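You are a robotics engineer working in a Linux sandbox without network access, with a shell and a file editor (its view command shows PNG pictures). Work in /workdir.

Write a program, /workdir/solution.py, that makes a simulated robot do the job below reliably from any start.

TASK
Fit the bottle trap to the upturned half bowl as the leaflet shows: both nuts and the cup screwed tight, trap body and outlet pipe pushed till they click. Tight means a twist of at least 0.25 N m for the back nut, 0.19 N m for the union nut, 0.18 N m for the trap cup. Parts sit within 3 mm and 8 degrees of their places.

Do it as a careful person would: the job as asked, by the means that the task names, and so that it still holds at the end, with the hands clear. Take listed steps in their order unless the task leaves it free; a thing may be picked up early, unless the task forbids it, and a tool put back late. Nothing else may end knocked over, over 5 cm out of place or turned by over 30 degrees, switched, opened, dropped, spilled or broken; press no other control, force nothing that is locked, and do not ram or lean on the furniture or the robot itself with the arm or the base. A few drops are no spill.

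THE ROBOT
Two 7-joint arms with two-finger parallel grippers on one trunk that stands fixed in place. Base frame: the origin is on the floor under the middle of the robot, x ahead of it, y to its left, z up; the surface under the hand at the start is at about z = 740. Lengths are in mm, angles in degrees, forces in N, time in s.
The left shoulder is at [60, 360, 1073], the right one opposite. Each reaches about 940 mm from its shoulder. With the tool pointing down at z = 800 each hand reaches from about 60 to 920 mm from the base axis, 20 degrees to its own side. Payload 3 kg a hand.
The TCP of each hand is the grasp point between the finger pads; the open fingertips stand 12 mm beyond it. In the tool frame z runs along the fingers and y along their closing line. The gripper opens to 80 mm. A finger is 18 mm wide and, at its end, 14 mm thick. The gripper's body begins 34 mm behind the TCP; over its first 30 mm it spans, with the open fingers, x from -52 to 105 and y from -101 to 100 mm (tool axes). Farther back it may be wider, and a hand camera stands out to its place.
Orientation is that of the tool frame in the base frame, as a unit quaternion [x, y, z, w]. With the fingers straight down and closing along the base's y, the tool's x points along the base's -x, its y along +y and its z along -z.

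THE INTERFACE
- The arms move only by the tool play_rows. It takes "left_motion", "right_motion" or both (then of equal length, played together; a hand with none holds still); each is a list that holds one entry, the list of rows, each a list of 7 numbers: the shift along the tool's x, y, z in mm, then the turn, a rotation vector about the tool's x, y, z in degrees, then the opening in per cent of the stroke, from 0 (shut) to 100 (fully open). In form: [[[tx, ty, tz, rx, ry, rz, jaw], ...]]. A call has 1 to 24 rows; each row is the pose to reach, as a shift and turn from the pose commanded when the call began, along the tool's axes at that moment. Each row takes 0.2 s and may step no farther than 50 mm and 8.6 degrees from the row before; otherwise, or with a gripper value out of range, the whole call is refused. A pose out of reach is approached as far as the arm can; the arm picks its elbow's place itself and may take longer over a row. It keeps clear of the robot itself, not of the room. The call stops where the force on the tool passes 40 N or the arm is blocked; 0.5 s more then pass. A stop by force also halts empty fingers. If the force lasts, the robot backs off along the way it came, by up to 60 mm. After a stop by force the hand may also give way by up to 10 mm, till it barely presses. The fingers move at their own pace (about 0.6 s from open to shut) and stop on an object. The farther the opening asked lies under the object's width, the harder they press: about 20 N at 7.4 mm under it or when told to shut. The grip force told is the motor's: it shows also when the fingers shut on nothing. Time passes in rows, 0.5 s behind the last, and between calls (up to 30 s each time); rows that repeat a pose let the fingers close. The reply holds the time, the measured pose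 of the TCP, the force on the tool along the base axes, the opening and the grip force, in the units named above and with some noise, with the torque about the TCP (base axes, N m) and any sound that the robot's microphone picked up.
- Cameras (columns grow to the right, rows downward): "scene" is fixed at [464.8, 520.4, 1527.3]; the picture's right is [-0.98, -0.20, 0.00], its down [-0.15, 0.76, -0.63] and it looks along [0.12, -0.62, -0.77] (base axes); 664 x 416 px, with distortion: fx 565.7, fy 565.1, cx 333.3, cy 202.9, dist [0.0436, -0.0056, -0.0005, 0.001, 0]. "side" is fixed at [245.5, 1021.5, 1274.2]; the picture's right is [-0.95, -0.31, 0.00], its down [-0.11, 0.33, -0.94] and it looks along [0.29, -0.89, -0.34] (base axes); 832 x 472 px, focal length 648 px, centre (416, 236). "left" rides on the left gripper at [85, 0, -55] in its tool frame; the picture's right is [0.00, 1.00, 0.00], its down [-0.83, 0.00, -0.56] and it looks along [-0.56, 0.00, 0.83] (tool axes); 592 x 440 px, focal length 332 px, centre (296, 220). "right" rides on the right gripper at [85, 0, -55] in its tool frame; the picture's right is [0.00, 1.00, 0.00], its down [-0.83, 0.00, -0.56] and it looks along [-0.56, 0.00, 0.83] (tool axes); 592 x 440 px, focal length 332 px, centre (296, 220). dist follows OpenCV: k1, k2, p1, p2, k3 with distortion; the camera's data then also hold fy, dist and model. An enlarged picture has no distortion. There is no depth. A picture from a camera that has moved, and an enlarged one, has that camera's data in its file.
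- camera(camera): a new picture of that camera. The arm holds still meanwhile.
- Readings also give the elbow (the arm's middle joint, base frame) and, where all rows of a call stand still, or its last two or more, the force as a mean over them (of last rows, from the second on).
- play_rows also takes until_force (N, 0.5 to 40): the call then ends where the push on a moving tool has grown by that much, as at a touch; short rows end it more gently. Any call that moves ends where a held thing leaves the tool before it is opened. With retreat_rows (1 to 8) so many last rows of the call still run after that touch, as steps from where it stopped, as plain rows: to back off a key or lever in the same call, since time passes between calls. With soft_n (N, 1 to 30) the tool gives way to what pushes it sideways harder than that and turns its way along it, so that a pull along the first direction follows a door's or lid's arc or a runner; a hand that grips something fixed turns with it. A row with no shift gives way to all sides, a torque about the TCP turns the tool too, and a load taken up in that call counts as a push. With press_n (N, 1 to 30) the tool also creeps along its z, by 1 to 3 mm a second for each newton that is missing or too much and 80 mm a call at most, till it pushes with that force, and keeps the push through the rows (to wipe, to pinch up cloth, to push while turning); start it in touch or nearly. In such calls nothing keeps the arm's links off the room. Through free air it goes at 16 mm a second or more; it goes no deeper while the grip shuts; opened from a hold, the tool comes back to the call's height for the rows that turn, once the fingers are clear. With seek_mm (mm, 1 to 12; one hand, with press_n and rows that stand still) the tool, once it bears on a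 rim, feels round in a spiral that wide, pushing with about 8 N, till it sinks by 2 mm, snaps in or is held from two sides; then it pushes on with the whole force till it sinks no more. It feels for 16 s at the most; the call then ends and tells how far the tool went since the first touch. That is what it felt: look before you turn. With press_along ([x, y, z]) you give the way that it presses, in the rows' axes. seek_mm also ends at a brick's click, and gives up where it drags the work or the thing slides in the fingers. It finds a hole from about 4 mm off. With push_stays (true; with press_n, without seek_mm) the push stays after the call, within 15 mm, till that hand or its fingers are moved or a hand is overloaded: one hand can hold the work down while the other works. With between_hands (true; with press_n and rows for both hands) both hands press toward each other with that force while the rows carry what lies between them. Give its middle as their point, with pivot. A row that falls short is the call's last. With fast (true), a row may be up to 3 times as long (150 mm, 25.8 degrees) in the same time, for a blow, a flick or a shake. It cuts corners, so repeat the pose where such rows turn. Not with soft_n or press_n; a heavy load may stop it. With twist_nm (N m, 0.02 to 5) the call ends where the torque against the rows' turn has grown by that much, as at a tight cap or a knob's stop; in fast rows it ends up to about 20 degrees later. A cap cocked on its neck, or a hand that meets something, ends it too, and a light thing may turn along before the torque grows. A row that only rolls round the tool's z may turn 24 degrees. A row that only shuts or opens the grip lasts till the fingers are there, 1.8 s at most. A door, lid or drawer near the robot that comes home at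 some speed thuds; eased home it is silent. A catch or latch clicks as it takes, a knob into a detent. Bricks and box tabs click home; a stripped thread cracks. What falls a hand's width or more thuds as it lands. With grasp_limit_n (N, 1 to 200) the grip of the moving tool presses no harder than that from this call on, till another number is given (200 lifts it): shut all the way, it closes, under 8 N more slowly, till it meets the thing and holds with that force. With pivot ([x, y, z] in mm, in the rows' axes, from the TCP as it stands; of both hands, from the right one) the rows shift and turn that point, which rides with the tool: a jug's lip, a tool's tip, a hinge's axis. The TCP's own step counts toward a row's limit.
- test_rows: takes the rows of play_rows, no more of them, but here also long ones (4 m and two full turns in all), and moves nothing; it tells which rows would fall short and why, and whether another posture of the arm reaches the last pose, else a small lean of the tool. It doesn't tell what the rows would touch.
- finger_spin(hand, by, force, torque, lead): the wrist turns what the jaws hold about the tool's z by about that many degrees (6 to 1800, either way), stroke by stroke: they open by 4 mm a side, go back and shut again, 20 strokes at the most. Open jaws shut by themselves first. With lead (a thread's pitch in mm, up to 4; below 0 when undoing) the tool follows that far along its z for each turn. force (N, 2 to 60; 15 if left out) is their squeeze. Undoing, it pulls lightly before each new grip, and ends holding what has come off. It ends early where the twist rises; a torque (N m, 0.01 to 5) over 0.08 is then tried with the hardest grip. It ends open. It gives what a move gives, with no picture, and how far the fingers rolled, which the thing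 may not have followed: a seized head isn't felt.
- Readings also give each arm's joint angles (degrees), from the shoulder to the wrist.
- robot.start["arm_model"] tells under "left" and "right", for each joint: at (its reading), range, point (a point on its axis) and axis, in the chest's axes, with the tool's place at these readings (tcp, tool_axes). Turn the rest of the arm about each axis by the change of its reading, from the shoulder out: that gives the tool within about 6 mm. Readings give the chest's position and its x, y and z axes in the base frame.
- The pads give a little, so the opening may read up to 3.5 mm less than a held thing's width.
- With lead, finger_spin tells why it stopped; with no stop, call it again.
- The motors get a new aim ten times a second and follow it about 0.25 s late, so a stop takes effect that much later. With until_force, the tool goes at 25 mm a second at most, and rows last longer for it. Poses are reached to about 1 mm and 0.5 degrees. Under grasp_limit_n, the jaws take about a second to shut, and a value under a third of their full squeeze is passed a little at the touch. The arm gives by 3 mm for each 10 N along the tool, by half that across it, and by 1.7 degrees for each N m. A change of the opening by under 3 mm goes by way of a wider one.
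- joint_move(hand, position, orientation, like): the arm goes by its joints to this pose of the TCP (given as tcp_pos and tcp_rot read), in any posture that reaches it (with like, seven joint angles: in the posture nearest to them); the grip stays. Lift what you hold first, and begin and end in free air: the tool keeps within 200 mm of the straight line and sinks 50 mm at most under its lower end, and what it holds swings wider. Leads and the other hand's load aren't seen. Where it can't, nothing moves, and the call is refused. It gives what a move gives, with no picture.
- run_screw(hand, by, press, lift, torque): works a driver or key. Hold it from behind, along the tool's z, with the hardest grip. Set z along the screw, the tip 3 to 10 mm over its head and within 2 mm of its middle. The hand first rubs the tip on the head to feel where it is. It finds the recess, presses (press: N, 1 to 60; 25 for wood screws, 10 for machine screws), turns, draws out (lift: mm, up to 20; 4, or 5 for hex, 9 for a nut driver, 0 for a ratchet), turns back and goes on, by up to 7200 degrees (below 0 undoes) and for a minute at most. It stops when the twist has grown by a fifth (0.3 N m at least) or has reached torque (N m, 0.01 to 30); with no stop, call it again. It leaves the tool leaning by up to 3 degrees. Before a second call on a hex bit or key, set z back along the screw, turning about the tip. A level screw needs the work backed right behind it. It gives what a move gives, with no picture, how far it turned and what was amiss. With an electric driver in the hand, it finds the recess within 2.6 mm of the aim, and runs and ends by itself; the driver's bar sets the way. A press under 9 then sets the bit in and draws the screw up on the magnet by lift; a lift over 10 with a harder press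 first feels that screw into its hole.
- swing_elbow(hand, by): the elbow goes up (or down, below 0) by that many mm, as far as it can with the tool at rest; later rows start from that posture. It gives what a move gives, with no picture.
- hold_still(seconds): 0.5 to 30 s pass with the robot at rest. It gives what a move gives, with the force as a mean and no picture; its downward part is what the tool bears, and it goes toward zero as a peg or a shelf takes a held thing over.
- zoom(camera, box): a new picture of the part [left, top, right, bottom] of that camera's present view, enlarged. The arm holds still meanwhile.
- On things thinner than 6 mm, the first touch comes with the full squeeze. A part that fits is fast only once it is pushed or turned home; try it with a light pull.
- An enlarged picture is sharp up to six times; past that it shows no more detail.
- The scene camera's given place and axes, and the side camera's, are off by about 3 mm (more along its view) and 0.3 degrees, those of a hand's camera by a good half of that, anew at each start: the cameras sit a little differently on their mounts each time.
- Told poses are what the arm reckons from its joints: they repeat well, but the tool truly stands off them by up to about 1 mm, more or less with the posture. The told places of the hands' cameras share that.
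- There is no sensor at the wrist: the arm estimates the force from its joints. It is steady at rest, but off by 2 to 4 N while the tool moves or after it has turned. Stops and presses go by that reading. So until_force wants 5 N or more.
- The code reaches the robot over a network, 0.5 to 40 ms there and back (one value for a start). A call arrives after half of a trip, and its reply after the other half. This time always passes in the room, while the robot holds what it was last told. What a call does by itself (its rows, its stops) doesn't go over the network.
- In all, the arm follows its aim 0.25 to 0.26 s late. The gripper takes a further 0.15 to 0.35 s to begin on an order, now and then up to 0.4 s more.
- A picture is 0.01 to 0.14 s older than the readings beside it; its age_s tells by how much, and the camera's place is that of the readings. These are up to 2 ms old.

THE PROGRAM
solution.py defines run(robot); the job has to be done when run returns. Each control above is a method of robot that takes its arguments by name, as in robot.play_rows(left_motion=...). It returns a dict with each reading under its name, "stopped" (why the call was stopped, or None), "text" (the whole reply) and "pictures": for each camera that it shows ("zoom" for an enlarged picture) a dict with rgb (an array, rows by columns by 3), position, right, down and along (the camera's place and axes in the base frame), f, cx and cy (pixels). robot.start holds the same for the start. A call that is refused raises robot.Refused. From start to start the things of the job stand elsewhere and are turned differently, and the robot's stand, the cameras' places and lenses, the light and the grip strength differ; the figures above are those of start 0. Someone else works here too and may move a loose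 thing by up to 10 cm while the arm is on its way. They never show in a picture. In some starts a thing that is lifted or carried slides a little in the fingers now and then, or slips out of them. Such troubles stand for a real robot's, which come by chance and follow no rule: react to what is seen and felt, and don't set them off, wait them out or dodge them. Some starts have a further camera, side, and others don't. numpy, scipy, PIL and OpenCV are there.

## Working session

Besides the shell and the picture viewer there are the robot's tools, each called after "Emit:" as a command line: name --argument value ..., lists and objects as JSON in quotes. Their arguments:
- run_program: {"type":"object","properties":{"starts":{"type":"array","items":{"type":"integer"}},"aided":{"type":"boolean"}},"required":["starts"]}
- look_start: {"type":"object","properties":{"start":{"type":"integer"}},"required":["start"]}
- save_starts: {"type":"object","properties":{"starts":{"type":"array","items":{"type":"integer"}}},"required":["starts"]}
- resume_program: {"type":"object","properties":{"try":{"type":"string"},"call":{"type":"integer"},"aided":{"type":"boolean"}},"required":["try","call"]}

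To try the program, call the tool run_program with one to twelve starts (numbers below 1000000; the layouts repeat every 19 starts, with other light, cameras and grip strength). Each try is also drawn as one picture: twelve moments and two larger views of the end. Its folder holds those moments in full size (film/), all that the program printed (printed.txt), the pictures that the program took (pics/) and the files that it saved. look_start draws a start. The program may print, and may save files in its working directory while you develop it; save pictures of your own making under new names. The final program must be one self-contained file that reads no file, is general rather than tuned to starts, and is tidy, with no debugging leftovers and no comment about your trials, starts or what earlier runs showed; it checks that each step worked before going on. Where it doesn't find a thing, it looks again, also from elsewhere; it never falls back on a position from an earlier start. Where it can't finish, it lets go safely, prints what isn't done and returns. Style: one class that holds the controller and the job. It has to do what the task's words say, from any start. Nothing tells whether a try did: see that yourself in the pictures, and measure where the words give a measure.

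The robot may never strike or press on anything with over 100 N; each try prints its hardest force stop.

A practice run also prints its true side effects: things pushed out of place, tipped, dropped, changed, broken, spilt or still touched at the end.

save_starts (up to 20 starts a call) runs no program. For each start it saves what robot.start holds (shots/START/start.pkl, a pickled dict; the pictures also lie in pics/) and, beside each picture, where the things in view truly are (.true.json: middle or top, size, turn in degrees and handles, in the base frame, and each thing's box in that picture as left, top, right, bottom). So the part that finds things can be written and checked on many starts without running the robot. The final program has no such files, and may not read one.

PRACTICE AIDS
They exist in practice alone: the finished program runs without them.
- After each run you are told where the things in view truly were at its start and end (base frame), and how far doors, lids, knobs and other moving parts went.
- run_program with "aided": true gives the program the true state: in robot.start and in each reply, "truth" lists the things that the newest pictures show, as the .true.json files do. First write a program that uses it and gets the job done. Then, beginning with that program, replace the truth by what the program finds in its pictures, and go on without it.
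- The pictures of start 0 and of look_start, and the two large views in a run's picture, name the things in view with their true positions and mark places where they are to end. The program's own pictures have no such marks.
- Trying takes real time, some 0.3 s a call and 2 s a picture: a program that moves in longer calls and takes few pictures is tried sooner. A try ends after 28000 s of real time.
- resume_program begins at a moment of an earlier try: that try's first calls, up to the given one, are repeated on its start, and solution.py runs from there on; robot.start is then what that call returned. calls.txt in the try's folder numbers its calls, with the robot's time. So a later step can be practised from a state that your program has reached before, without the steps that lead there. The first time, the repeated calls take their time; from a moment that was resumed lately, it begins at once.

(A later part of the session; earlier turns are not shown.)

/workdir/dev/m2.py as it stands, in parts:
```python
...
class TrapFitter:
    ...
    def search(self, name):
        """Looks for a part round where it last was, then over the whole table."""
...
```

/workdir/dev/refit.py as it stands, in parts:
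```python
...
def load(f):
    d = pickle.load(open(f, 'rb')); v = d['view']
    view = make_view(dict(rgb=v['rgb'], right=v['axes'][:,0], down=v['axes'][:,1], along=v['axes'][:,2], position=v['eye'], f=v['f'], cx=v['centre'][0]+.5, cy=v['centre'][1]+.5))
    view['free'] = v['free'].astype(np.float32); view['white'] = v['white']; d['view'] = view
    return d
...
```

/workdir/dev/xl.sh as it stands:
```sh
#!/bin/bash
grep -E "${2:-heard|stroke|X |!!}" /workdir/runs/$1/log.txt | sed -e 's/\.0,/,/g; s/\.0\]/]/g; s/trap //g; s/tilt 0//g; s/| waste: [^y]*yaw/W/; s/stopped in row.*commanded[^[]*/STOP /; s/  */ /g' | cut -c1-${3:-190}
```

```bash
cd /workdir; for s in 100 101 102 108 104; do echo "== $s $(wc -l < runs/050_start$s/calls.txt)"; awk 'BEGIN{p=0}{printf "%s%.1f ", ($4=="play_rows"?"":substr($4,1,1) ":"), $2-p; p=$2} END{print ""}' runs/050_start$s/calls.txt | cut -d' ' -f110-520 | cut -c1-1500; done; cat runs/050_start10[34679]/printed.txt
```

```text
== 100 351
z:0.6 1.8 1.1 1.2 1.1 1.1 1.7 1.2 1.2 1.0 1.1 1.1 2.1 z:0.0 z:0.4 1.2 1.1 1.1 1.2 1.7 1.3 1.1 1.1 1.2 2.1 z:0.0 z:0.5 1.2 1.1 1.2 1.1 1.7 1.4 1.0 1.1 1.5 1.8 z:0.0 z:0.5 1.2 1.1 1.1 1.1 1.7 1.5 1.0 1.1 1.1 3.6 z:0.0 1.5 1.6 1.5 1.2 1.6 1.1 1.3 4.5 j:1.4 4.9 t:0.0 5.4 z:0.1 c:0.0 2.2 1.1 1.2 1.1 1.3 0.9 2.1 1.1 3.3 z:0.0 z:0.5 1.4 1.1 1.1 1.1 1.2 1.7 1.9 1.5 1.2 1.1 1.1 z:0.1 t:3.4 4.6 z:0.0 c:0.1 1.9 1.1 1.2 1.1 1.5 2.0 1.1 4.0 z:0.0 z:0.7 1.4 1.1 1.1 1.2 1.1 1.7 1.5 1.5 1.2 1.1 1.5 z:0.1 1.8 0.8 3.1 1.1 2.0 5.4 1.7 5.3 1.2 1.5 5.3 2.0 5.3 1.1 2.0 5.4 1.7 5.3 1.2 2.0 5.3 2.0 5.3 1.1 2.2 5.4 1.7 5.3 1.2 1.1 1.1 2.0 5.4 1.7 5.3 1.2 1.5 5.3 1.7 5.4 1.1 2.0 5.4 1.7 5.3 1.1 2.1 4.7 2.4 1.1 2.7 1.1 1.2 1.7 1.1 0.9 1.0 2.1 1.3 1.1 1.8 1.1 0.9 1.0 1.9 1.3 1.1 2.0 1.1 0.9 0.9 2.0 0.9 1.1 1.7 1.0 0.9 0.9 1.7 1.2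 1.1 1.7 1.6 1.0 0.9 2.3 1.0 1.1 1.9 0.9 1.0 0.9 1.9 1.1 1.2 1.9 1.7 0.9 0.9 2.0 1.3 1.1 1.9 1.1 1.0 0.9 2.3 1.4 1.1 1.7 1.2 1.0 0.9 2.3 1.0 1.1 1.9 1.6 0.9 0.9 2.0 1.1 1.1 1.9 1.6 0.7 1.1 5.5 1.1 
== 101 275
1.4 1.1 1.1 1.1 1.1 1.7 1.8 1.5 1.1 1.1 2.3 z:0.0 t:3.3 3.2 z:0.0 c:0.1 1.8 1.1 1.5 1.5 1.2 3.6 z:0.0 z:0.1 1.2 1.1 1.1 1.1 1.2 1.7 1.3 1.5 1.1 1.1 2.0 z:0.0 2.0 0.7 3.1 2.0 5.4 1.9 5.3 1.1 1.1 1.5 5.4 1.9 5.3 1.1 2.1 5.3 1.7 5.3 1.1 1.2 1.8 5.3 1.9 5.3 1.2 2.0 5.3 1.7 5.3 1.2 1.5 5.3 1.9 5.3 1.1 1.5 5.4 1.9 5.3 1.1 2.1 5.3 1.7 5.3 1.1 1.5 4.7 1.8 1.1 2.7 1.1 2.3 1.2 0.9 0.9 2.1 1.3 1.1 2.3 1.2 0.9 0.9 2.3 1.0 1.1 1.1 1.1 1.1 1.7 1.4 0.9 1.0 2.3 1.1 1.1 1.8 1.3 0.9 0.9 2.3 1.0 1.1 1.1 1.1 2.5 0.9 0.9 1.0 1.9 1.1 1.1 2.2 1.2 0.9 0.9 2.3 0.9 1.2 1.1 1.1 2.1 1.4 0.9 0.9 1.8 1.1 1.1 2.1 1.6 1.1 1.0 1.7 0.9 1.1 1.9 1.4 1.0 1.4 1.9 1.1 1.1 1.1 1.2 1.1 2.7 1.7 0.7 1.3 5.5 0.7 
== 102 276
1.4 1.1 1.2 1.1 1.1 1.7 1.8 1.3 1.1 1.1 2.4 z:0.0 t:3.8 3.9 z:0.0 c:0.1 1.7 1.1 1.1 1.1 1.6 1.5 1.1 3.7 z:0.0 z:0.8 1.4 1.1 1.1 1.1 1.2 1.7 1.5 1.5 1.1 1.2 1.5 z:0.0 2.9 0.7 3.1 2.0 5.4 1.7 5.3 1.1 1.5 5.4 1.9 5.3 1.1 1.2 1.1 2.0 5.3 2.0 5.3 1.1 1.7 5.4 1.9 5.3 1.2 2.0 5.3 1.7 5.4 1.1 1.1 1.5 5.4 1.7 5.3 1.1 1.1 1.6 5.3 1.5 5.3 1.6 5.3 1.9 5.3 1.2 1.5 4.7 2.1 1.2 2.7 1.1 1.5 1.2 0.9 0.9 1.9 1.3 1.2 1.1 2.0 1.1 1.0 0.9 2.3 1.4 1.1 2.0 1.1 0.9 1.0 2.3 0.9 1.2 1.1 2.2 1.0 0.9 0.9 2.7 1.1 1.1 2.1 1.1 0.9 0.9 1.8 0.9 1.1 1.5 0.9 1.0 0.9 1.9 1.1 1.2 1.8 1.1 0.9 0.9 1.8 1.3 1.1 2.0 1.2 0.9 0.9 1.9 1.0 1.1 1.5 0.9 0.9 1.0 1.9 1.1 1.2 1.5 1.6 1.6 0.9 1.7 1.3 1.9 1.9 0.7 1.2 5.4 0.8 
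== 108 286
z:0.0 z:0.6 1.4 1.1 1.1 1.2 1.1 1.7 1.8 1.5 1.1 1.1 2.0 z:0.0 t:3.8 3.3 z:0.1 c:0.0 1.7 1.1 1.2 1.5 2.0 1.2 4.0 z:0.1 z:0.7 1.4 1.1 1.1 1.2 1.1 1.7 1.5 1.6 1.1 1.1 1.6 z:0.0 1.8 0.7 3.2 1.1 1.1 1.1 1.6 5.3 1.9 5.3 1.2 1.5 5.3 2.0 5.3 1.1 2.1 5.3 1.7 5.4 1.1 1.5 5.3 2.4 5.3 1.2 1.1 2.0 5.4 1.9 5.3 1.1 2.1 5.3 1.9 5.4 1.1 2.0 5.4 1.9 5.4 1.1 1.1 1.7 5.4 1.9 5.3 1.1 1.6 4.7 1.9 1.2 2.7 1.1 1.7 1.2 0.9 0.9 2.2 1.3 1.1 1.7 1.2 0.9 0.9 1.7 1.0 1.1 1.7 0.9 1.0 1.1 1.9 1.2 1.1 1.7 1.1 1.0 0.9 2.3 1.4 1.1 1.9 1.7 1.0 0.9 2.4 0.9 1.1 1.7 0.9 1.0 0.9 1.9 1.2 1.1 1.7 1.7 1.0 0.9 2.8 0.9 1.1 1.7 1.0 0.9 0.9 2.2 1.1 1.1 2.1 1.7 0.9 0.9 2.0 0.9 1.1 1.8 0.9 1.1 0.9 1.8 1.1 1.1 1.8 1.6 1.4 1.5 2.0 1.3 1.1 1.1 3.2 1.9 0.7 1.2 5.1 1.1 
== 104 863
c:0.1 1.9 1.3 2.1 1.1 4.3 z:0.0 z:0.6 1.4 1.1 1.2 1.1 1.1 1.7 1.8 1.5 1.1 1.2 2.3 z:0.0 t:3.4 3.0 z:0.0 c:0.1 1.5 1.5 1.7 1.3 3.7 z:0.0 z:0.6 1.4 1.1 1.2 1.1 1.1 1.5 1.6 1.5 1.1 1.1 1.6 z:0.0 2.4 0.7 3.1 1.6 5.3 1.9 5.4 1.1 2.2 5.4 1.9 5.4 1.1 2.0 5.4 1.9 5.4 1.1 1.5 5.4 2.3 5.3 1.2 1.5 5.3 2.4 5.3 1.2 1.1 1.5 5.4 1.9 5.4 1.1 1.3 5.3 2.4 5.4 1.1 1.5 5.3 2.0 5.3 1.1 2.1 4.7 1.9 1.2 2.7 1.1 1.8 1.1 0.9 0.9 1.8 1.3 1.2 1.7 1.1 0.9 1.0 1.9 1.3 1.2 1.7 1.1 1.0 0.9 1.9 1.3 1.2 1.7 1.1 1.0 0.9 1.9 1.4 1.1 1.7 1.2 0.9 0.9 2.0 1.3 1.1 1.7 1.2 0.9 0.9 2.4 0.9 1.1 1.8 0.9 0.9 1.0 1.7 1.2 1.1 1.7 1.1 1.0 0.9 2.4 0.9 1.1 1.8 0.9 0.9 0.9 2.2 1.1 1.2 1.7 1.1 0.9 1.0 1.9 0.9 1.2 1.5 0.9 1.0 0.9 1.7 1.2 1.1 1.7 1.1 1.0 0.9 2.2 0.7 1.3 1.8 c:0.0 2.2 z:0.0 t:3.9 2.5 z:0.0 1.4 1.6 2.0 1.1 3.3 z:0.0 z:0.1 1.4 1.1 1.1 1.2 1.1 1.7 1.0 1.7 1.1 1.2 1.1 z:0.0 7.7 1.1 t:0.1 5.3 1.1 z:0.0 c:0.1 2.3 1.1 1.1 1.1 2.0 1.5 1.1 3.3 z:0.1 z:0.0 1.5 1.1 1.1 1.2 1.1 1.7 1.5 1.2 1.1 1.1 z:0.1 t:1.5 3.7 z:0.1 c:0.0 2.1 1.1 1.2 1.1 1.5 2.1 1.1 4.9 z:0.0 z:0.5 1.4 1.1 1.2 1.1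 1.1 1.8 2.9 1.5 1.1 1.2 2.3 z:0.0 3.1 j:0.9 3.0 2.8 1.5 1.9 1.1 2.1 3.1 2.0 3.1 1.1 1.2 1.5 3.1 2.0 3.1 1.1 1.2 2.0 3.1 2.0 3.1 1.1 1.1 1.6 3.1 2.0 3.1 1.1 1.5 3.2 1.9 3.2 1.1 1.8 3.2 1.9 3.1 1.2 1.5 3.1 1.8 3.3 1.1 1.5 3.1 2.0 3.1 1.1 1.6 3.1 2.0 3.1 1.1 1.1 1.2 1.5 3.1 2.0 3.1 1.1 1.6 3.1 1.9 3.2 1.1 2.0 3.2 1.9 3.1 1.2 1.9 2.1 1.9 1.2 1.3 1.1 1.8 1.1 0.9 0.9 1.8 1.3 1.1 1.2 1.1 1.7 1.2 0.9 0.9 2.0 1.3 1.1 1.9 1.2 0.9 0.9 2.0 0.9 1.1 2.0 0.9 
Fitted: the rubber washer.
Fitted: the fibre washer.
The back nut is tight at 0.45 N m.
Fitted: the back nut.
Looking again: the flanged seal did not come between the fingers.
Fitted: the flanged seal.
Fitted: the tailpiece.
The union nut is tight at 0.42 N m.
Fitted: the union nut.
Fitted: the trap body, with a click.
Fitted: the cup seal.
Fitted: the dip tube.
Stopped: the trap cup did not come tight. Not done: trap cup, outlet pipe.
Fitted: the rubber washer.
Fitted: the fibre washer.
The back nut is tight at 0.35 N m.
Fitted: the back nut.
Fitted: the flanged seal.
Fitted: the tailpiece.
The union nut is tight at 0.41 N m.
Fitted: the union nut.
Fitted: the trap body, with a click.
Fitted: the cup seal.
Fitted: the dip tube.
The trap cup is tight at 0.39 N m.
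Fitted: the trap cup.
Fitted: the outlet pipe, with a click.
Fitted: the rubber washer.
Fitted: the fibre washer.
The back nut is tight at 0.73 N m.
Fitted: the back nut.
Fitted: the flanged seal.
Fitted: the tailpiece.
The union nut is tight at 0.54 N m.
Fitted: the union nut.
Fitted: the trap body, with a click.
Trying again: the left hand did not get to [729. 145. 770.].
Trying again: the right hand did not get to [725. 145. 855.].
Fitted: the cup seal.
Fitted: the dip tube.
The trap cup is tight at 0.30 N m.
Fitted: the trap cup.
Fitted: the outlet pipe, with a click.
Fitted: the rubber washer.
Fitted: the fibre washer.
The back nut is tight at 0.47 N m.
Fitted: the back nut.
Fitted: the flanged seal.
Fitted: the tailpiece.
The union nut is tight at 0.31 N m.
Fitted: the union nut.
Fitted: the trap body, with a click.
Fitted: the cup seal.
Fitted: the dip tube.
The trap cup is tight at 0.42 N m.
Fitted: the trap cup.
Fitted: the outlet pipe, with a click.
Fitted: the rubber washer.
Traceback (most recent call last):
  File "solution.py", line 1588, in run
    TrapFitter(robot).work()
    ~~~~~~~~~~~~~~~~~~~~~~^^
  File "solution.py", line 1579, in work
    self.fit_part(name)
    ~~~~~~~~~~~~~^^^^^^
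  File "solution.py", line 1555, in fit_part
    self.bring(name)
    ~~~~~~~~~~^^^^^^
  File "solution.py", line 1539, in bring
    self.prepare(name)
    ~~~~~~~~~~~~^^^^^^
  File "solution.py", line 1228, in prepare
    self.set_down(elsewhere=True)
    ~~~~~~~~~~~~~^^^^^^^^^^^^^^^^
  File "solution.py", line 1209, in set_down
    spot, yaw = self.free_spot() if elsewhere or not self.held['origin'] else self.held['origin']
                ~~~~~~~~~~~~~~^^
  File "solution.py", line 1189, in free_spot
    crowded, hand, ways = crowding(self.obstacles()), hand_points(round(self.held['width']) + 12), []
                                                                  ~~~~~^^^^^^^^^^^^^^^^^^^^
TypeError: type numpy.ndarray doesn't define __round__ method
```

```bash
cd /workdir; for s in 50 59 57; do echo == $s; grep -E "stroke \(back nut" runs/044_start$s/log.txt | sed -e 's/| waste://; s/z\[[^]]*\]//g; s/tilt 0//g' | cut -c1-130 | tail -n +9; done; grep -A14 "stroke (back nut" runs/044_start59/log.txt | grep call | sed -n 30,50p | cut -c1-170
```

```text
== 50
[202 449.9] stroke (back nut 0.65 140.96) -> (141.02 0.02) back nut: [649.0, -42.0]  yaw -43.0   [649.0, -42.0]  yaw -81.0 
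[210 462.2] stroke (back nut -69.35 11 3 3) -> (17.08 -0.12) back nut: [648.0, -42.0]  yaw -60.0   [648.0, -42.0]  yaw -81.0 
[218 473.6] stroke (back nut -69.35 11 3 3) -> (16.92 -0.04) back nut: [648.0, -43.0]  yaw -77.0   [648.0, -43.0]  yaw -81.0 
[226 484.5] stroke (back nut -69.35 11 3 3) -> (16.68 0.18) back nut: [648.0, -43.0]  yaw -94.0   [648.0, -43.0]  yaw -81.0 
[234 496.8] stroke (back nut -69.35 11 3 3) -> (17.41 0.62) back nut: [648.0, -44.0]  yaw -103.0   [648.0, -44.0]  yaw -84.0 
[245 510.9] stroke (back nut -86.35 -4 -2 -2) -> (-8.53 -0.32) back nut: [648.0, -44.0]  yaw -95.0   [648.0, -44.0]  yaw -82.0 
[253 521.4] stroke (back nut -69.35 11 3 3) -> (17.32 0.91) back nut: [647.0, -44.0]  yaw -106.0   [647.0, -44.0]  yaw -87.0 
[261 532.2] stroke (back nut -86.35 -4 -2 -2) -> (-8.28 -0.22) back nut: [648.0, -44.0]  yaw -99.0   [648.0, -44.0]  yaw -84.0 
[269 542.6] stroke (back nut -69.35 11 3 3) -> (17.41 0.91) back nut: [647.0, -44.0]  yaw -115.0   [647.0, -44.0]  yaw -94.0 
[277 553.2] stroke (back nut -86.35 -4 -2 -2) -> (-7.80 -0.65) back nut: [648.0, -44.0]  yaw -112.0   [648.0, -44.0]  yaw -92.0 
[285 565.0] stroke (back nut -69.35 11 3 3) -> (17.41 0.73) back nut: [646.0, -41.0]  yaw -120.0   [646.0, -41.0]  yaw -99.0 
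== 59
[189 406.7] stroke (back nut 2.96 141.42) -> (141.48 0.03) back nut: [662.0, -16.0]  yaw 179.0   [662.0, -16.0]  yaw -90.0 
[197 418.3] stroke (back nut -67.04 11 3 3) -> (16.63 -0.05) back nut: [661.0, -16.0]  yaw -153.0   [661.0, -16.0]  yaw -90.0 
[206 430.5] stroke (back nut -67.04 11 3 3) -> (16.96 -0.06) back nut: [661.0, -16.0]  yaw -170.0   [661.0, -16.0]  yaw -90.0 
[215 443.4] stroke (back nut -67.04 11 3 3) -> (16.88 -0.00) back nut: [660.0, -16.0]  yaw 173.0   [660.0, -16.0]  yaw -90.0 
[223 454.2] stroke (back nut -67.04 11 3 3) -> (16.96 0.02) back nut: [660.0, -16.0]  yaw 156.0   [660.0, -16.0]  yaw -90.0 
[231 465.6] stroke (back nut -67.04 11 3 3) -> (16.79 -0.01) back nut: [661.0, -17.0]  yaw 139.0   [661.0, -17.0]  yaw -90.0 
[239 477.1] stroke (back nut -67.04 11 3 3) -> (17.12 0.06) back nut: [660.0, -17.0]  yaw 121.0   [660.0, -17.0]  yaw -90.0 
[247 488.1] stroke (back nut -67.04 11 3 3) -> (16.96 0.03) back nut: [660.0, -17.0]  yaw 105.0   [660.0, -17.0]  yaw -90.0 
[258 503.5] stroke (back nut -67.04 11 3 3) -> (16.96 -0.01) back nut: [660.0, -17.0]  yaw 87.0   [660.0, -17.0]  yaw -90.0 
[266 514.3] stroke (back nut -67.04 11 3 3) -> (16.96 0.01) back nut: [660.0, -17.0]  yaw 70.0   [660.0, -17.0]  yaw -90.0 
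[274 525.6] stroke (back nut -67.04 11 3 3) -> (16.79 0.10) back nut: [661.0, -17.0]  yaw 53.0   [661.0, -17.0]  yaw -90.0 
[282 536.6] stroke (back nut -67.04 11 3 3) -> (16.79 0.06) back nut: [661.0, -17.0]  yaw 38.0   [661.0, -17.0]  yaw -90.0 
[290 547.4] stroke (back nut -67.04 11 3 3) -> (16.79 0.15) back nut: [661.0, -17.0]  yaw 21.0   [661.0, -17.0]  yaw -90.0 
[298 559.0] stroke (back nut -67.04 11 3 3) -> (17.36 0.45) back nut: [659.0, -13.0]  yaw 16.0   [659.0, -13.0]  yaw -92.0 
[306 568.9] stroke (back nut -84.04 -4 -2 -2) -> (-8.17 -0.25) back nut: [660.0, -14.0]  yaw 24.0   [660.0, -14.0]  yaw -91.0 
[314 580.3] stroke (back nut -67.04 11 3 3) -> (16.79 0.28) back nut: [659.0, -14.0]  yaw 15.0   [659.0, -14.0]  yaw -92.0 
[322 590.2] stroke (back nut -84.04 -4 -2 -2) -> (-8.10 -0.39) back nut: [660.0, -15.0]  yaw 22.0   [660.0, -15.0]  yaw -90.0 
[330 600.6] stroke (back nut -67.04 11 3 3) -> (16.79 0.29) back nut: [660.0, -12.0]  yaw 15.0   [660.0, -12.0]  yaw -92.0 
[338 610.9] stroke (back nut -84.04 -4 -2 -2) -> (-8.59 -0.43) back nut: [660.0, -12.0]  yaw 22.0   [660.0, -12.0]  yaw -91.0 
[346 622.3] stroke (back nut -67.04 11 3 3) -> (16.88 0.34) back nut: [659.0, -8.0]  yaw 15.0   [659.0, -8.0]  yaw -94.0 
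== 57
[191 407.7] stroke (back nut -3.62 140.45) -> (140.38 -0.03) back nut: [602.0, -74.0]  yaw -77.0   [602.0, -74.0]  yaw -88.0 
[199 419.4] stroke (back nut -73.62 11 3 3) -> (16.95 0.02) back nut: [602.0, -74.0]  yaw -95.0   [602.0, -74.0]  yaw -88.0 
[207 431.6] stroke (back nut -73.62 11 3 3) -> (17.03 0.32) back nut: [602.0, -73.0]  yaw -108.0   [602.0, -73.0]  yaw -89.0 
[215 441.4] stroke (back nut -90.62 -4 -2 -2) -> (-8.16 -0.34) back nut: [603.0, -74.0]  yaw -101.0   [603.0, -74.0]  yaw -88.0 
[223 452.0] stroke (back nut -73.62 11 3 3) -> (17.03 0.36) back nut: [602.0, -72.0]  yaw -114.0   [602.0, -72.0]  yaw -90.0 
[231 462.1] stroke (back nut -90.62 -4 -2 -2) -> (-8.16 -0.55) back nut: [602.0, -72.0]  yaw -112.0   [602.0, -72.0]  yaw -89.0 
[239 473.2] stroke (back nut -73.62 11 3 3) -> (16.79 0.56) back nut: [602.0, -69.0]  yaw -118.0   [602.0, -69.0]  yaw -92.0 
[178 366.2]     call {'press_n': 8, 'twist_nm': 0.7} [662.4, -15.0, 836.4] F [1.6, 2.3, 6.0] T 0.1 w 56.5 g 20.0 q7 -114.6  ['stops so far: 1, the hardest at 40 N']
[179 371.8]     call {} [662.4, -15.0, 836.3] F [-1.8, 1.0, -2.7] T 0.03 w 68.5 g 0.1 q7 -114.8  ['stops so far: 1, the hardest at 40 N']
[180 373.7]     call {} [657.1, -16.3, 830.7] F [1.7, 0.0, -2.6] T 0.07 w 68.5 g 0.1 q7 29.1  ['stops so far: 1, the hardest at 40 N']
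[181 379.3]     call {} [659.4, -14.9, 836.8] F [-1.2, -0.8, -2.4] T 0.0 w 68.5 g 0.0 q7 29.0  ['stops so far: 1, the hardest at 40 N']
[182 381.1]     call {} [659.3, -15.0, 836.7] F [-1.5, 0.7, -1.6] T 0.05 w 56.2 g 20.4 q7 29.0  ['stops so far: 1, the hardest at 40 N']
[183 382.8]     call {'press_n': 8, 'twist_nm': 0.7} [663.4, -15.1, 835.7] F [2.6, -0.7, 6.3] T -0.05 w 56.2 g 20.2 q7 -114.4  ['stops so far: 1, the hardest at 40 N']
[184 388.4]     call {} [663.4, -15.1, 835.7] F [-2.2, 0.0, -0.3] T -0.12 w 68.2 g 0.0 q7 -114.5  ['stops so far: 1, the hardest at 40 N']
[185 390.5]     call {} [656.4, -15.3, 830.0] F [0.2, -0.5, -3.5] T 0.2 w 68.2 g 0.1 q7 30.8  ['stops so far: 1, the hardest at 40 N']
[186 396.1]     call {} [659.9, -16.0, 836.0] F [-2.7, -0.6, -3.1] T -0.06 w 68.2 g 0.1 q7 31.1  ['stops so far: 1, the hardest at 40 N']
[187 397.4]     call {} [659.9, -15.9, 836.1] F [-3.3, -0.5, -3.1] T -0.03 w 56.9 g 19.9 q7 31.1  ['stops so far: 1, the hardest at 40 N']
[188 399.4]     call {'press_n': 8, 'twist_nm': 0.7} [662.7, -14.7, 835.1] F [3.0, 1.2, 9.0] T 0.02 w 56.9 g 19.8 q7 -96.5  ['stops so far: 1, the hardest at 40 N']
[189 404.8]     call {} [662.7, -14.7, 835.0] F [-0.7, -0.9, -0.1] T -0.01 w 67.9 g 0.1 q7 -96.6  ['stops so far: 1, the hardest at 40 N']
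[190 406.7]     call {} [656.7, -15.3, 828.7] F [0.9, 0.5, -1.7] T 0.17 w 68.2 g 0.8 q7 -31.4  ['stops so far: 1, the hardest at 40 N']
[191 409.7]     call {} [659.5, -15.9, 834.9] F [-1.7, -0.1, -1.0] T 0.02 w 67.9 g 0.0 q7 -31.6  ['stops so far: 1, the hardest at 40 N']
[192 411.0]     call {} [660.2, -15.5, 835.3] F [1.3, 1.1, -0.5] T 0.04 w 56.9 g 19.6 q7 -31.7  ['stops so far: 1, the hardest at 40 N']
[193 412.7]     call {'press_n': 11} [660.4, -15.5, 835.1] F [-0.8, 2.1, 10.6] T 0.02 w 56.9 g 19.9 q7 -41.4  ['stops so far: 1, the hardest at 40 N']
[194 414.1]     call {'press_n': 11} [660.4, -15.5, 835.1] F [-0.5, 5.2, 12.2] T 0.1 w 56.9 g 19.5 q7 -44.0  ['stops so far: 1, the hardest at 40 N']
[195 415.2]     call {'press_n': 11} [660.4, -15.5, 835.1] F [2.6, 3.2, 11.2] T 0.02 w 56.9 g 20.0 q7 -46.4  ['stops so far: 1, the hardest at 40 N']
[196 416.3]     call {} [660.4, -15.5, 835.0] F [-1.3, 0.6, 0.6] T 0.1 w 67.9 g 0.1 q7 -46.5  ['stops so far: 1, the hardest at 40 N']
[198 418.3]     call {} [657.8, -15.9, 827.6] F [-1.1, -1.1, -1.9] T 0.08 w 67.9 g 0.1 q7 -31.5  ['stops so far: 1, the hardest at 40 N']
[199 420.0]     call {} [658.8, -15.4, 834.8] F [-1.3, -0.4, -2.3] T 0.01 w 67.9 g 0.1 q7 -31.2  ['stops so far: 1, the hardest at 40 N']
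```

```bash
cd /workdir; for s in 50 51 53 54 57 59; do echo "== $s grip $(grep -oE ' g [0-9.]+' runs/044_start$s/log.txt | sort -k2 -n | tail -1)"; python3 - <<EOF
import re
for nm in ('union nut','trap cup'):
    out=[];prev=None;tot=0;first=None
    for l in open('runs/044_start$s/log.txt'):
        m=re.search(r'stroke \(%s (\S+) (.*?)\) -> \((\S+) (\S+)\) .*?\[(\S+), (\S+)\].*?yaw (\S+) .*?waste: \[(\S+), (\S+)\].*?yaw (\S+)'%nm,l)
        if not m: continue
        rel=float(m[7])-float(m[10])
        if prev is None: tot=float(m[3])
        else:
            exp=float(m[3]) if abs(float(m[3]))>25 else 0
            d=prev-rel; d=(d-exp+90)%180-90+exp; tot+=d
        prev=rel
        if len(m[2].split())==3: out.append(f"{'F' if m[2][0]=='1' else 'b'}{float(m[4]):.2f}@{tot:.0f}({float(m[8]):.0f},{float(m[9]):.0f})" if m[2][0]=='1' else f"b{float(m[4]):.2f}")
    print(nm,' '.join(out))
EOF
done; tail -3 runs/050_start103/calls.txt; ls runs/050_start103/pics | wc -l; awk 'BEGIN{p=0}{printf "%s%.1f ", ($4=="play_rows"?"":substr($4,1,1) ":"), $2-p; p=$2} END{print ""}' runs/050_start103/calls.txt | cut -d' ' -f330-760
```

```text
== 50 grip  g 43.7
union nut F0.18@1080(645,-40) F0.75@1079(645,-41) b-0.18 F-0.06@1090(646,-41) F0.88@1095(645,-39) b0.03 F0.06@1104(644,-40) F0.74@1109(643,-39) b-0.03 F0.90@1100(642,-37) b-0.04 F0.98@1092(640,-35) b-0.01 F-0.08@1101(641,-36) F0.74@1101(641,-36) b-0.04 F-0.07@1110(641,-37) F-0.03@1126(642,-37) F0.78@1127(641,-37) b-0.12 F0.65@1119(641,-36) b-0.16 F0.83@1113(641,-36) b-0.01 F0.57@1109(640,-36) b-0.03 F-0.04@1118(642,-36) F0.68@1119(640,-35) b-0.03 F-0.05@1127(642,-37) F0.83@1127(640,-36) b-0.27 F0.82@1120(641,-36) b0.01 F0.72@1112(641,-37) b-0.01 F0.81@1112(641,-37) b-0.12 F0.04@1122(642,-37) F0.84@1122(641,-36) b-0.02 F0.00@1131(641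,-36) F0.00@1148(641,-37) F0.95@1149(641,-37) b0.04 F0.74@1146(641,-36) b-0.09 F0.06@1154(642,-37) F0.34@1168(642,-36) b-0.31 F0.47@1167(641,-37) b-0.37 F0.72@1169(642,-37)
trap cup F0.06@716(642,-37) F0.08@734(642,-37) F0.05@750(642,-37) F-0.04@767(642,-37) F-0.21@785(642,-37) F-0.08@802(642,-37) F-0.01@819(642,-37) F-0.10@836(642,-37) F0.04@853(642,-37) F-0.03@870(642,-37) F-0.11@887(642,-37) F0.04@904(642,-37) F0.67@914(642,-38) b-0.50 F0.55@914(642,-38)
== 51 grip  g 38.8
union nut F0.36@1082(635,53) b0.11 F0.13@1092(634,52) F0.68@1092(632,52) b-0.10 F0.69@1084(633,53) b-0.18 F0.61@1080(629,56) b-0.18 F-0.11@1089(630,54) F0.14@1105(631,54) F-0.08@1123(632,55) F0.02@1139(632,53) F0.77@1139(629,56) b-0.04 F-0.02@1146(631,55) F0.32@1162(631,54) b-0.26 F0.33@1166(631,54) b-0.50 F0.70@1169(632,53)
trap cup F-0.05@716(633,54) F0.01@733(633,54) F-0.11@750(633,54) F-0.07@767(632,54) F0.03@784(632,54) F-0.05@801(632,54) F0.02@818(632,54) F-0.06@835(632,54) F0.14@853(632,54) F0.08@869(632,54) F-0.02@886(632,54) F-0.03@903(632,54) F0.05@920(632,54) F0.62@932(632,54) b-0.32 F0.66@933(633,54) b-0.47 F0.86@934(633,55)
== 53 grip  g 44.7
union nut F-0.02@1084(621,-166) F0.68@1084(620,-166) b-0.41 F0.87@1080(618,-162) b0.02 F-0.08@1088(619,-163) F0.99@1089(618,-163) b-0.04 F0.82@1085(617,-160) b-0.03 F-0.07@1093(617,-161) F-0.10@1109(617,-161) F0.71@1116(616,-161) b0.05 F0.08@1125(617,-161) F-0.11@1142(618,-160) F0.20@1158(618,-161) F0.73@1169(619,-162) b-0.58 F0.74@1170(619,-162)
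trap cup 
== 54 grip  g 29.5
union nut F0.29@1079(609,-8) b0.16 F0.05@1087(608,-10) F0.91@1097(608,-9) b-0.26 F0.74@1090(607,-11) b-0.07 F0.05@1099(608,-10) F0.50@1110(608,-9) b0.02 F-0.03@1120(608,-9) F-0.07@1138(608,-10) F0.00@1154(608,-9) F0.39@1164(607,-9) b-0.29 F0.43@1164(607,-9) b-0.31 F0.21@1162(605,-7) b-0.14 F0.34@1162(605,-6)
trap cup F0.04@716(605,-6) F0.02@734(605,-6) F0.06@751(605,-6) F0.07@768(605,-6) F-0.03@784(605,-6) F0.01@801(605,-6) F0.05@818(605,-6) F0.07@835(605,-6) F0.08@852(605,-6) F-0.05@869(605,-6) F-0.12@886(605,-6) F0.19@903(605,-6) F0.46@911(605,-6) b-0.14 F0.28@912(605,-6) b-0.33 F0.35@912(605,-6) b-0.29 F0.50@913(605,-6)
== 57 grip  g 29.8
union nut F0.08@1085(601,-68) F0.89@1093(601,-68) b-0.12 F0.76@1086(601,-68) b-0.01 F-0.04@1096(601,-68) F-0.04@1113(601,-68) F0.62@1114(600,-67) b-0.01 F0.35@1114(600,-65) b-0.08 F0.89@1106(597,-63) b0.02 F0.26@1114(597,-64) b-0.02 F0.08@1121(598,-64) F0.75@1121(597,-64) b-0.01 F0.78@1113(597,-64) b-0.04 F0.04@1123(599,-64) F0.47@1123(597,-64) b0.01 F0.68@1115(597,-64) b0.02 F0.79@1106(597,-63) b0.04 F0.74@1107(597,-63) b-0.08 F0.04@1115(597,-64) F0.69@1118(597,-64) b-0.01 F0.57@1111(597,-64) b-0.13 F0.06@1120(598,-64) F0.01@1136(598,-65) F0.19@1151(598,-65) F0.65@1166(599,-65) b-0.65 F0.45@1168(599,-65)
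trap cup F-0.01@717(599,-66) F0.05@735(599,-66) F0.11@752(599,-66) F-0.07@769(599,-66) F0.03@786(599,-66) F0.05@803(599,-66) F0.02@821(599,-66) F0.04@838(599,-66) F-0.06@855(599,-66) F0.03@871(599,-66) F0.01@888(599,-66) F0.07@905(599,-66) F0.37@921(599,-66) b-0.34 F0.75@925(599,-65) b-0.60 F0.75@924(599,-65)
== 59 grip  g 20.7
union nut F0.32@1081(659,-7) b0.02 F0.28@1080(658,-8) b-0.04 F-0.02@1089(658,-8) F0.65@1089(658,-7) b0.01 F0.41@1082(657,-7) b-0.12 F0.65@1081(657,-7) b0.01 F0.56@1080(656,-6) b-0.08 F0.55@1080(656,-6) b-0.00 F0.55@1082(656,-6) b-0.27 F-0.06@1092(657,-6) F-0.05@1109(656,-7) F-0.07@1126(657,-7) F0.81@1126(656,-7) b-0.03 F0.02@1135(657,-7) F0.04@1152(657,-7) F0.54@1164(656,-7) b-0.27 F0.55@1166(656,-6) b-0.32 F0.42@1167(657,-7)
trap cup 
1186 1819.5 s play_rows
1187 1820.8 s play_rows
1188 1825.5 s play_rows
190
1.7 1.0 1.3 1.1 1.1 1.1 z:0.0 t:1.3 3.1 z:0.0 c:0.1 2.5 1.1 1.1 1.1 1.9 1.6 1.2 3.4 z:0.0 z:0.5 1.4 1.1 1.1 1.2 1.1 1.7 1.5 1.1 1.1 1.8 z:0.0 t:1.0 3.8 z:0.0 c:0.1 2.2 1.1 1.1 1.1 1.5 2.1 1.1 4.3 z:0.0 z:0.1 1.4 1.1 1.1 1.1 1.1 1.7 3.1 1.5 1.2 1.1 1.9 z:0.0 2.8 j:0.8 4.5 2.8 1.5 1.9 1.5 3.2 1.7 3.1 1.1 2.0 3.2 1.9 3.1 1.1 2.0 3.2 1.7 3.1 1.1 1.5 3.1 2.0 3.1 1.1 1.8 3.1 1.8 3.1 1.1 1.8 3.1 1.8 3.1 1.1 1.8 3.1 2.2 3.1 1.1 1.5 3.1 1.8 3.1 1.1 1.1 2.0 3.1 1.8 3.1 1.1 1.5 3.1 2.0 3.1 1.1 1.1 1.5 3.2 1.7 3.1 1.1 1.1 1.5 3.2 1.7 3.1 1.1 1.5 2.2 1.9 1.1 1.3 1.1 2.3 1.2 0.9 0.9 1.7 0.9 1.1 2.3 1.0 0.9 0.9 1.9 1.1 1.2 2.4 1.1 0.9 1.4 2.0 0.9 1.1 1.7 0.9 0.9 0.9 1.8 1.1 1.1 2.5 1.1 0.9 1.5 1.7 0.9 1.2 2.3 0.9 0.9 0.9 1.9 1.1 1.2 1.1 1.7 1.1 0.9 0.9 2.0 0.9 1.1 2.4 0.9 0.9 0.9 1.8 1.1 1.1 1.7 1.1 1.0 0.9 1.7 1.5 1.3 2.8 c:0.0 2.2 z:0.0 t:0.8 2.5 z:0.0 c:0.2 1.8 1.1 1.2 1.1 2.3 1.5 1.1 4.1 z:0.0 z:3.4 1.4 1.1 1.1 1.1 1.2 1.7 1.7 2.1 1.9 1.1 1.2 1.7 z:0.0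 5.8 t:0.0 5.3 0.9 3.3 j:3.4 3.7 1.1 z:0.1 1.5 1.2 1.1 1.1 1.3 2.0 1.1 4.5 z:0.0 z:0.4 1.4 1.1 1.1 1.2 1.1 1.7 1.1 1.3 1.1 1.1 1.6 z:0.0 7.7 0.8 t:0.0 4.5 1.1 z:0.0 c:0.1 1.4 1.1 1.1 1.1 1.5 2.1 1.1 4.2 z:0.1 z:0.4 1.4 1.1 1.1 1.1 1.2 1.7 2.9 1.3 1.1 1.1 1.4 z:0.0 t:2.1 3.7 z:0.1 c:0.0 1.5 1.1 1.1 1.1 1.8 2.0 1.1 4.7 1.1 z:0.0 z:0.1 1.4 1.2 1.1 1.1 1.1 1.1 1.3 0.9 1.8 1.1 1.1 1.7 z:0.0 2.5 0.7 1.1 3.1 1.1 2.7 5.4 1.3 1.1 5.3 2.8 5.4 1.5 1.1 5.3 1.1 2.9 6.1 1.5 1.1 5.3 2.8 5.3 1.5 1.1 5.3 1.7 5.4 1.7 1.1 5.3 1.1 1.5 3.0 1.7 1.1 1.1 1.1 2.5 1.2 0.9 0.9 1.9 1.3 1.2 1.1 2.2 1.1 0.9 1.0 1.9 1.3 1.1 1.1 2.3 1.1 1.0 0.9 1.9 1.3 1.1 1.1 2.2 1.1 1.0 0.9 2.1 1.4 1.1 2.2 1.1 0.9 0.9 2.0 1.3 1.1 2.3 1.1 1.0 1.0 1.7 1.3 1.1 2.5 1.1 1.0 0.9 1.7 1.3 1.1 2.4 1.2 0.9 0.9 1.9 1.3 1.2 2.3 1.1 0.9 0.9 1.9 1.4 1.1 1.1 2.3 1.1 0.9 0.9 2.4 1.3 1.1 1.1 2.2 1.1
```

```bash
cd /workdir; python3 - <<'EOF'
import re,pickle,glob
for s in (51,54,59,50):
    L=[l for l in open(f'runs/044_start{s}/log.txt') if 'stroke (union nut' in l]
    n=[int(l[1:].split()[0]) for l in L]
    J={int(l.split()[0]):l.split() for l in open(f'runs/044_start{s}/joints.txt')}
    print('==',s)
    for k in n[:14:2]+n[14::8]:
        for kk in (k-3,k):
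            j=J.get(kk)
            if j: print(kk,j[2],'q',' '.join(j[10:17]),'elbow',' '.join(j[17:20]), end='   | ')
        print()
p=pickle.load(open(glob.glob('shots/*/start.pkl')[0],'rb'))
print([ (j['range']) for j in p['arm_model']['right']['joints']] if 'joints' in p['arm_model']['right'] else p['arm_model']['right'])
EOF
awk 'BEGIN{p=0}{printf "%s%.1f ", ($4=="play_rows"?"":substr($4,1,1) ":"), $2-p; p=$2} END{print ""}' runs/050_start105/calls.txt | tr ' ' '\n' | tail -130 | tr '\n' ' '; cat runs/050_start105/printed.txt; ls dev
```

```text
== 51
317 right q 52.7 38.4 -17.2 104.0 -127.7 23.6 -25.5 elbow 235.9 -170.0 1271.8   | 320 right q 54.6 62.5 -9.3 60.9 -45.1 88.2 -52.5 elbow 254.9 -107.9 1146.0   | 
327 right q 54.6 39.0 -19.4 103.6 -126.8 22.5 -25.3 elbow 232.9 -165.1 1269.1   | 330 right q 55.4 62.8 -10.8 60.9 -43.7 87.9 -53.2 elbow 252.8 -107.0 1145.0   | 
338 right q 55.7 39.4 -21.0 103.2 -127.5 21.0 -23.6 elbow 230.9 -162.0 1267.9   | 341 right q 56.3 62.8 -12.2 61.4 -42.8 87.1 -53.0 elbow 251.0 -105.0 1145.9   | 
348 right q 57.3 39.9 -22.5 103.2 -127.1 21.2 -23.3 elbow 227.9 -157.0 1266.0   | 351 right q 56.6 63.5 -13.0 60.4 -41.6 87.5 -54.0 elbow 251.0 -103.9 1142.0   | 
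359 right q 59.0 40.6 -24.5 102.9 -126.9 20.5 -22.1 elbow 225.1 -151.9 1264.1   | 362 right q 57.5 63.4 -14.5 61.1 -40.5 86.6 -54.2 elbow 248.0 -102.9 1143.0   | 
370 right q 60.1 41.0 -25.8 102.7 -127.9 19.7 -20.2 elbow 223.2 -150.2 1263.3   | 373 right q 58.3 63.9 -16.0 60.7 -39.5 86.4 -53.8 elbow 246.9 -101.1 1140.9   | 
381 right q 63.6 42.6 -30.0 102.0 -127.4 17.7 -18.1 elbow 215.0 -139.1 1257.0   | 384 right q 60.0 64.9 -19.0 60.1 -36.7 85.7 -55.1 elbow 243.0 -97.0 1136.2   | 
393 right q 66.3 44.2 -33.2 101.1 -129.2 15.9 -14.2 elbow 210.0 -131.0 1252.0   | 
459 right q 66.4 48.0 -25.0 94.9 -61.4 48.3 -52.3 elbow 206.1 -112.8 1228.9   | 
531 right q 64.0 47.1 -22.1 94.8 -63.4 49.6 -51.5 elbow 212.0 -119.1 1232.0   | 
== 54
341 right q 44.9 30.2 -10.3 116.8 -133.2 29.9 -22.7 elbow 232.9 -209.1 1305.1   | 344 right q 49.0 56.1 -4.0 71.0 -43.4 93.6 -42.9 elbow 266.1 -130.9 1180.9   | 
351 right q 46.1 30.5 -11.3 116.8 -132.6 30.1 -22.7 elbow 231.0 -206.1 1304.1   | 354 right q 49.6 55.9 -4.8 71.4 -43.3 93.1 -43.0 elbow 264.9 -129.9 1182.0   | 
363 right q 46.7 30.8 -12.0 116.4 -132.1 29.6 -22.9 elbow 231.0 -203.9 1303.1   | 366 right q 49.7 56.2 -5.1 71.3 -42.7 92.9 -43.3 elbow 265.0 -130.1 1181.0   | 
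374 right q 47.6 31.0 -12.9 116.3 -132.3 29.4 -22.4 elbow 230.0 -201.1 1302.0   | 377 right q 50.1 56.8 -5.8 70.4 -41.9 93.2 -43.6 elbow 265.0 -128.1 1178.1   | 
384 right q 48.2 31.2 -13.5 116.4 -132.7 29.5 -21.4 elbow 229.0 -199.8 1302.0   | 387 right q 50.5 57.0 -6.3 70.2 -41.6 93.2 -43.6 elbow 264.1 -126.8 1176.0   | 
394 right q 48.3 31.4 -13.8 116.1 -133.4 28.6 -20.7 elbow 230.1 -199.0 1301.2   | 397 right q 50.8 57.0 -6.7 70.6 -41.5 92.9 -43.4 elbow 263.0 -126.2 1176.1   | 
404 right q 49.0 31.5 -14.4 116.2 -133.2 29.2 -20.7 elbow 228.1 -196.9 1301.1   | 407 right q 53.0 40.7 -8.8 101.5 -66.1 62.4 -44.4 elbow 230.9 -153.9 1258.9   | 
421 right q 53.0 38.6 -9.7 105.7 -73.2 56.7 -43.1 elbow 228.0 -159.9 1268.9   | 
492 right q 51.9 38.3 -8.5 105.8 -74.0 56.8 -42.9 elbow 229.8 -162.9 1270.1   | 
558 right q 51.0 39.4 -7.1 104.0 -71.9 59.9 -42.9 elbow 233.9 -161.1 1265.0   | 
== 59
426 right q 50.0 37.1 -19.4 106.8 -129.0 23.8 -23.1 elbow 244.0 -183.9 1277.9   | 429 right q 50.3 63.8 -11.1 58.7 -40.7 92.2 -51.2 elbow 275.7 -124.1 1139.9   | 
436 right q 51.0 37.7 -20.8 106.1 -128.7 22.4 -22.5 elbow 243.0 -181.0 1276.0   | 439 right q 50.9 63.8 -12.2 59.2 -39.8 91.6 -51.2 elbow 275.1 -122.9 1139.9   | 
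447 right q 52.8 38.2 -22.7 106.1 -127.9 22.1 -22.4 elbow 239.9 -176.0 1273.9   | 450 right q 51.4 63.7 -13.2 59.5 -38.8 91.0 -52.0 elbow 274.0 -122.1 1141.2   | 
459 right q 54.1 38.8 -24.2 105.7 -127.8 21.4 -21.5 elbow 237.9 -172.0 1271.9   | 462 right q 52.0 64.0 -14.2 59.4 -38.0 90.8 -52.1 elbow 272.0 -121.0 1139.0   | 
470 right q 54.6 39.1 -24.9 105.5 -129.1 20.6 -19.9 elbow 237.1 -170.9 1271.0   | 473 right q 52.6 64.5 -15.3 59.1 -37.4 90.8 -52.1 elbow 271.0 -118.9 1137.1   | 
480 right q 56.0 39.5 -26.3 105.5 -129.6 20.7 -18.4 elbow 233.9 -165.8 1270.0   | 483 right q 53.3 64.2 -16.3 59.9 -36.6 89.8 -52.3 elbow 269.0 -117.9 1139.0   | 
491 right q 58.2 40.5 -28.8 105.0 -129.2 19.5 -17.0 elbow 231.0 -160.0 1266.0   | 494 right q 54.3 64.8 -18.2 59.5 -34.8 89.5 -53.0 elbow 267.1 -115.9 1136.9   | 
506 right q 61.5 46.8 -24.4 96.6 -60.6 50.3 -51.0 elbow 223.9 -129.0 1235.1   | 
575 right q 59.8 45.1 -22.9 98.4 -65.4 48.0 -49.8 elbow 226.9 -136.1 1241.9   | 
640 right q 58.2 44.8 -20.8 98.2 -66.7 49.1 -49.4 elbow 231.0 -139.9 1243.0   | 
708 right q 56.2 45.5 -17.9 96.1 -64.9 53.4 -49.7 elbow 237.1 -141.1 1239.2   | 
== 50
365 right q 43.1 32.5 -12.9 113.3 -131.8 28.3 -23.4 elbow 245.9 -210.9 1296.1   | 368 right q 46.1 60.3 -6.2 63.7 -41.4 95.5 -46.2 elbow 285.2 -139.2 1159.1   | 
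376 right q 44.7 32.9 -14.7 113.0 -131.1 27.1 -23.2 elbow 244.2 -207.1 1294.9   | 379 right q 46.9 60.2 -7.5 64.1 -40.7 94.8 -46.5 elbow 283.0 -137.2 1158.8   | 
387 right q 46.1 33.2 -16.1 112.9 -131.5 27.0 -21.6 elbow 241.9 -203.0 1294.1   | 390 right q 47.8 60.6 -8.9 63.9 -39.9 94.5 -46.0 elbow 281.1 -135.0 1157.0   | 
397 right q 47.0 33.5 -17.0 112.7 -130.9 26.5 -22.0 elbow 241.1 -201.0 1293.1   | 400 right q 48.0 60.6 -9.4 64.2 -39.5 94.0 -46.6 elbow 280.9 -134.9 1157.1   | 
407 right q 48.2 33.8 -18.3 112.5 -131.3 26.4 -20.9 elbow 239.8 -197.9 1292.0   | 410 right q 48.6 60.4 -10.3 64.7 -38.7 93.6 -46.7 elbow 279.0 -133.9 1158.0   | 
417 right q 49.0 34.3 -19.2 112.2 -131.9 25.6 -20.2 elbow 240.0 -194.8 1289.8   | 420 right q 48.9 61.2 -10.8 63.7 -38.2 93.9 -46.9 elbow 279.0 -132.0 1154.0   | 
432 right q 50.0 34.7 -20.1 112.1 -131.8 25.7 -19.6 elbow 238.0 -192.0 1289.0   | 435 right q 53.0 42.8 -14.2 99.2 -63.8 59.0 -47.2 elbow 241.1 -153.8 1250.0   | 
448 right q 52.9 42.0 -14.3 100.7 -66.4 57.0 -46.2 elbow 239.7 -156.2 1253.8   | 
514 right q 51.7 41.8 -12.9 100.7 -67.3 57.5 -46.1 elbow 242.0 -158.9 1255.0   | 
582 right q 50.6 41.6 -11.7 100.6 -67.9 58.0 -45.8 elbow 243.9 -162.1 1255.9   | 
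646 right q 49.9 40.7 -11.1 102.2 -71.4 56.1 -45.3 elbow 244.0 -166.1 1260.1   | 
713 right q 49.2 40.6 -10.3 102.3 -72.0 56.5 -44.8 elbow 246.2 -167.0 1260.0   | 
780 right q 48.4 41.2 -9.0 100.7 -69.9 58.8 -45.3 elbow 249.0 -166.9 1257.0   | 
846 right q 47.9 40.3 -8.8 102.3 -73.1 56.8 -44.8 elbow 248.0 -171.1 1260.9   | 
{'at': [9.24, 8.28, 4.62, 109.08, -0.74, 62.68, 14.12], 'range': [[-164.0, 164.0], [-99.0, 99.0], [-164.0, 164.0], [6.0, 174.0], [-164.0, 164.0], [-33.0, 179.0], [-209.0, 119.0]], 'point': [[60.0, -360.0, 0.0], [60.0, -360.0, 0.0], [104.9, -352.7, 312.7], [184.2, -333.1, 300.9], [551.9, -241.4, 197.9], [551.9, -241.4, 197.9], [637.3, -219.9, 90.9]], 'axis': [[0.0, 0.0, 1.0], [-0.1606, 0.987, 0.0], [0.1421, 0.0231, 0.9896], [-0.2387, 0.971, 0.0116], [0.8614, 0.2172, -0.4591], [-0.2444, 0.9697, 0.0002], [-0.0001, 0.0002, -1.0]], 'slides': [False, False, False, False, False, False, False], 'tcp': [637.2, -219.9, -9.1], 'tool_axes': [[-1.0, -0.0005, 0.0001], [-0.0005, 1.0, 0.0002], [-0.0001, 0.0002, -1.0]]}
1.1 1.7 0.9 1.5 1.2 1.1 1.1 z:0.0 t:3.7 3.5 z:0.0 c:0.1 2.1 1.1 1.1 1.1 1.5 1.5 1.1 4.6 z:0.1 z:0.4 1.4 1.1 1.1 1.1 1.1 1.5 3.4 1.3 1.1 1.3 1.1 z:0.0 3.6 j:0.9 3.7 2.8 1.5 1.7 1.5 2.7 1.9 2.7 1.1 1.5 2.7 1.8 2.7 1.1 1.5 2.7 1.9 2.7 1.3 1.1 1.5 2.7 1.9 2.8 1.1 1.5 2.7 1.9 2.7 1.1 1.5 2.7 1.8 2.7 1.1 1.5 2.7 1.9 2.7 1.1 1.5 2.7 2.0 2.7 1.1 2.0 2.7 1.9 2.7 1.1 1.1 1.5 2.8 1.7 2.7 1.1 1.5 2.7 1.8 2.7 1.1 1.8 2.7 2.3 2.7 1.1 1.5 2.8 1.9 2.7 1.1 2.0 2.8 1.9 2.8 1.1 2.0 2.7 2.0 3.0 1.1 2.0 1.3 1.3 1.1 0.7 0.7 0.7 0.7 0.7 1.5 1.5 1.2  Fitted: the rubber washer.
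Fitted: the fibre washer.
Looking again: the back nut did not come between the fingers.
The back nut is tight at 0.62 N m.
Fitted: the back nut.
Fitted: the flanged seal.
Fitted: the tailpiece.
Stopped: the right hand did not get to [646.  65. 851.]. Not done: union nut, trap body, cup seal, dip tube, trap cup, outlet pipe.
While standing down: the right arm is stuck.
base.py
bench_head.py
build.sh
data.py
debug.py
det.py
edit.py
exp1.py
exp10.py
exp2.py
exp3.py
exp3.sh
exp4.py
exp5.py
exp6.py
exp7.py
exp8.py
exp9.py
final_A.py
hm.py
hm2.py
k1.py
kin.py
lg.sh
m1.py
m1_044.bak
m2.py
m2_044.bak
m2_045.bak
main.py
mont.py
p1.py
p2.py
p3.py
p4.py
p5.py
proto.py
refit.py
resume.py
run1.py
run10.py
run11.py
run2.py
run3.py
run4.py
run5.py
run6.py
run7.py
run8.py
run9.py
shapes_try.py
strokes.py
strokes.sh
t_det.py
t_det2.py
t_fall.py
t_fall2.py
t_mem.py
v.png
v2.png
v3.png
vis.py
x_latch.py
xl.sh
```

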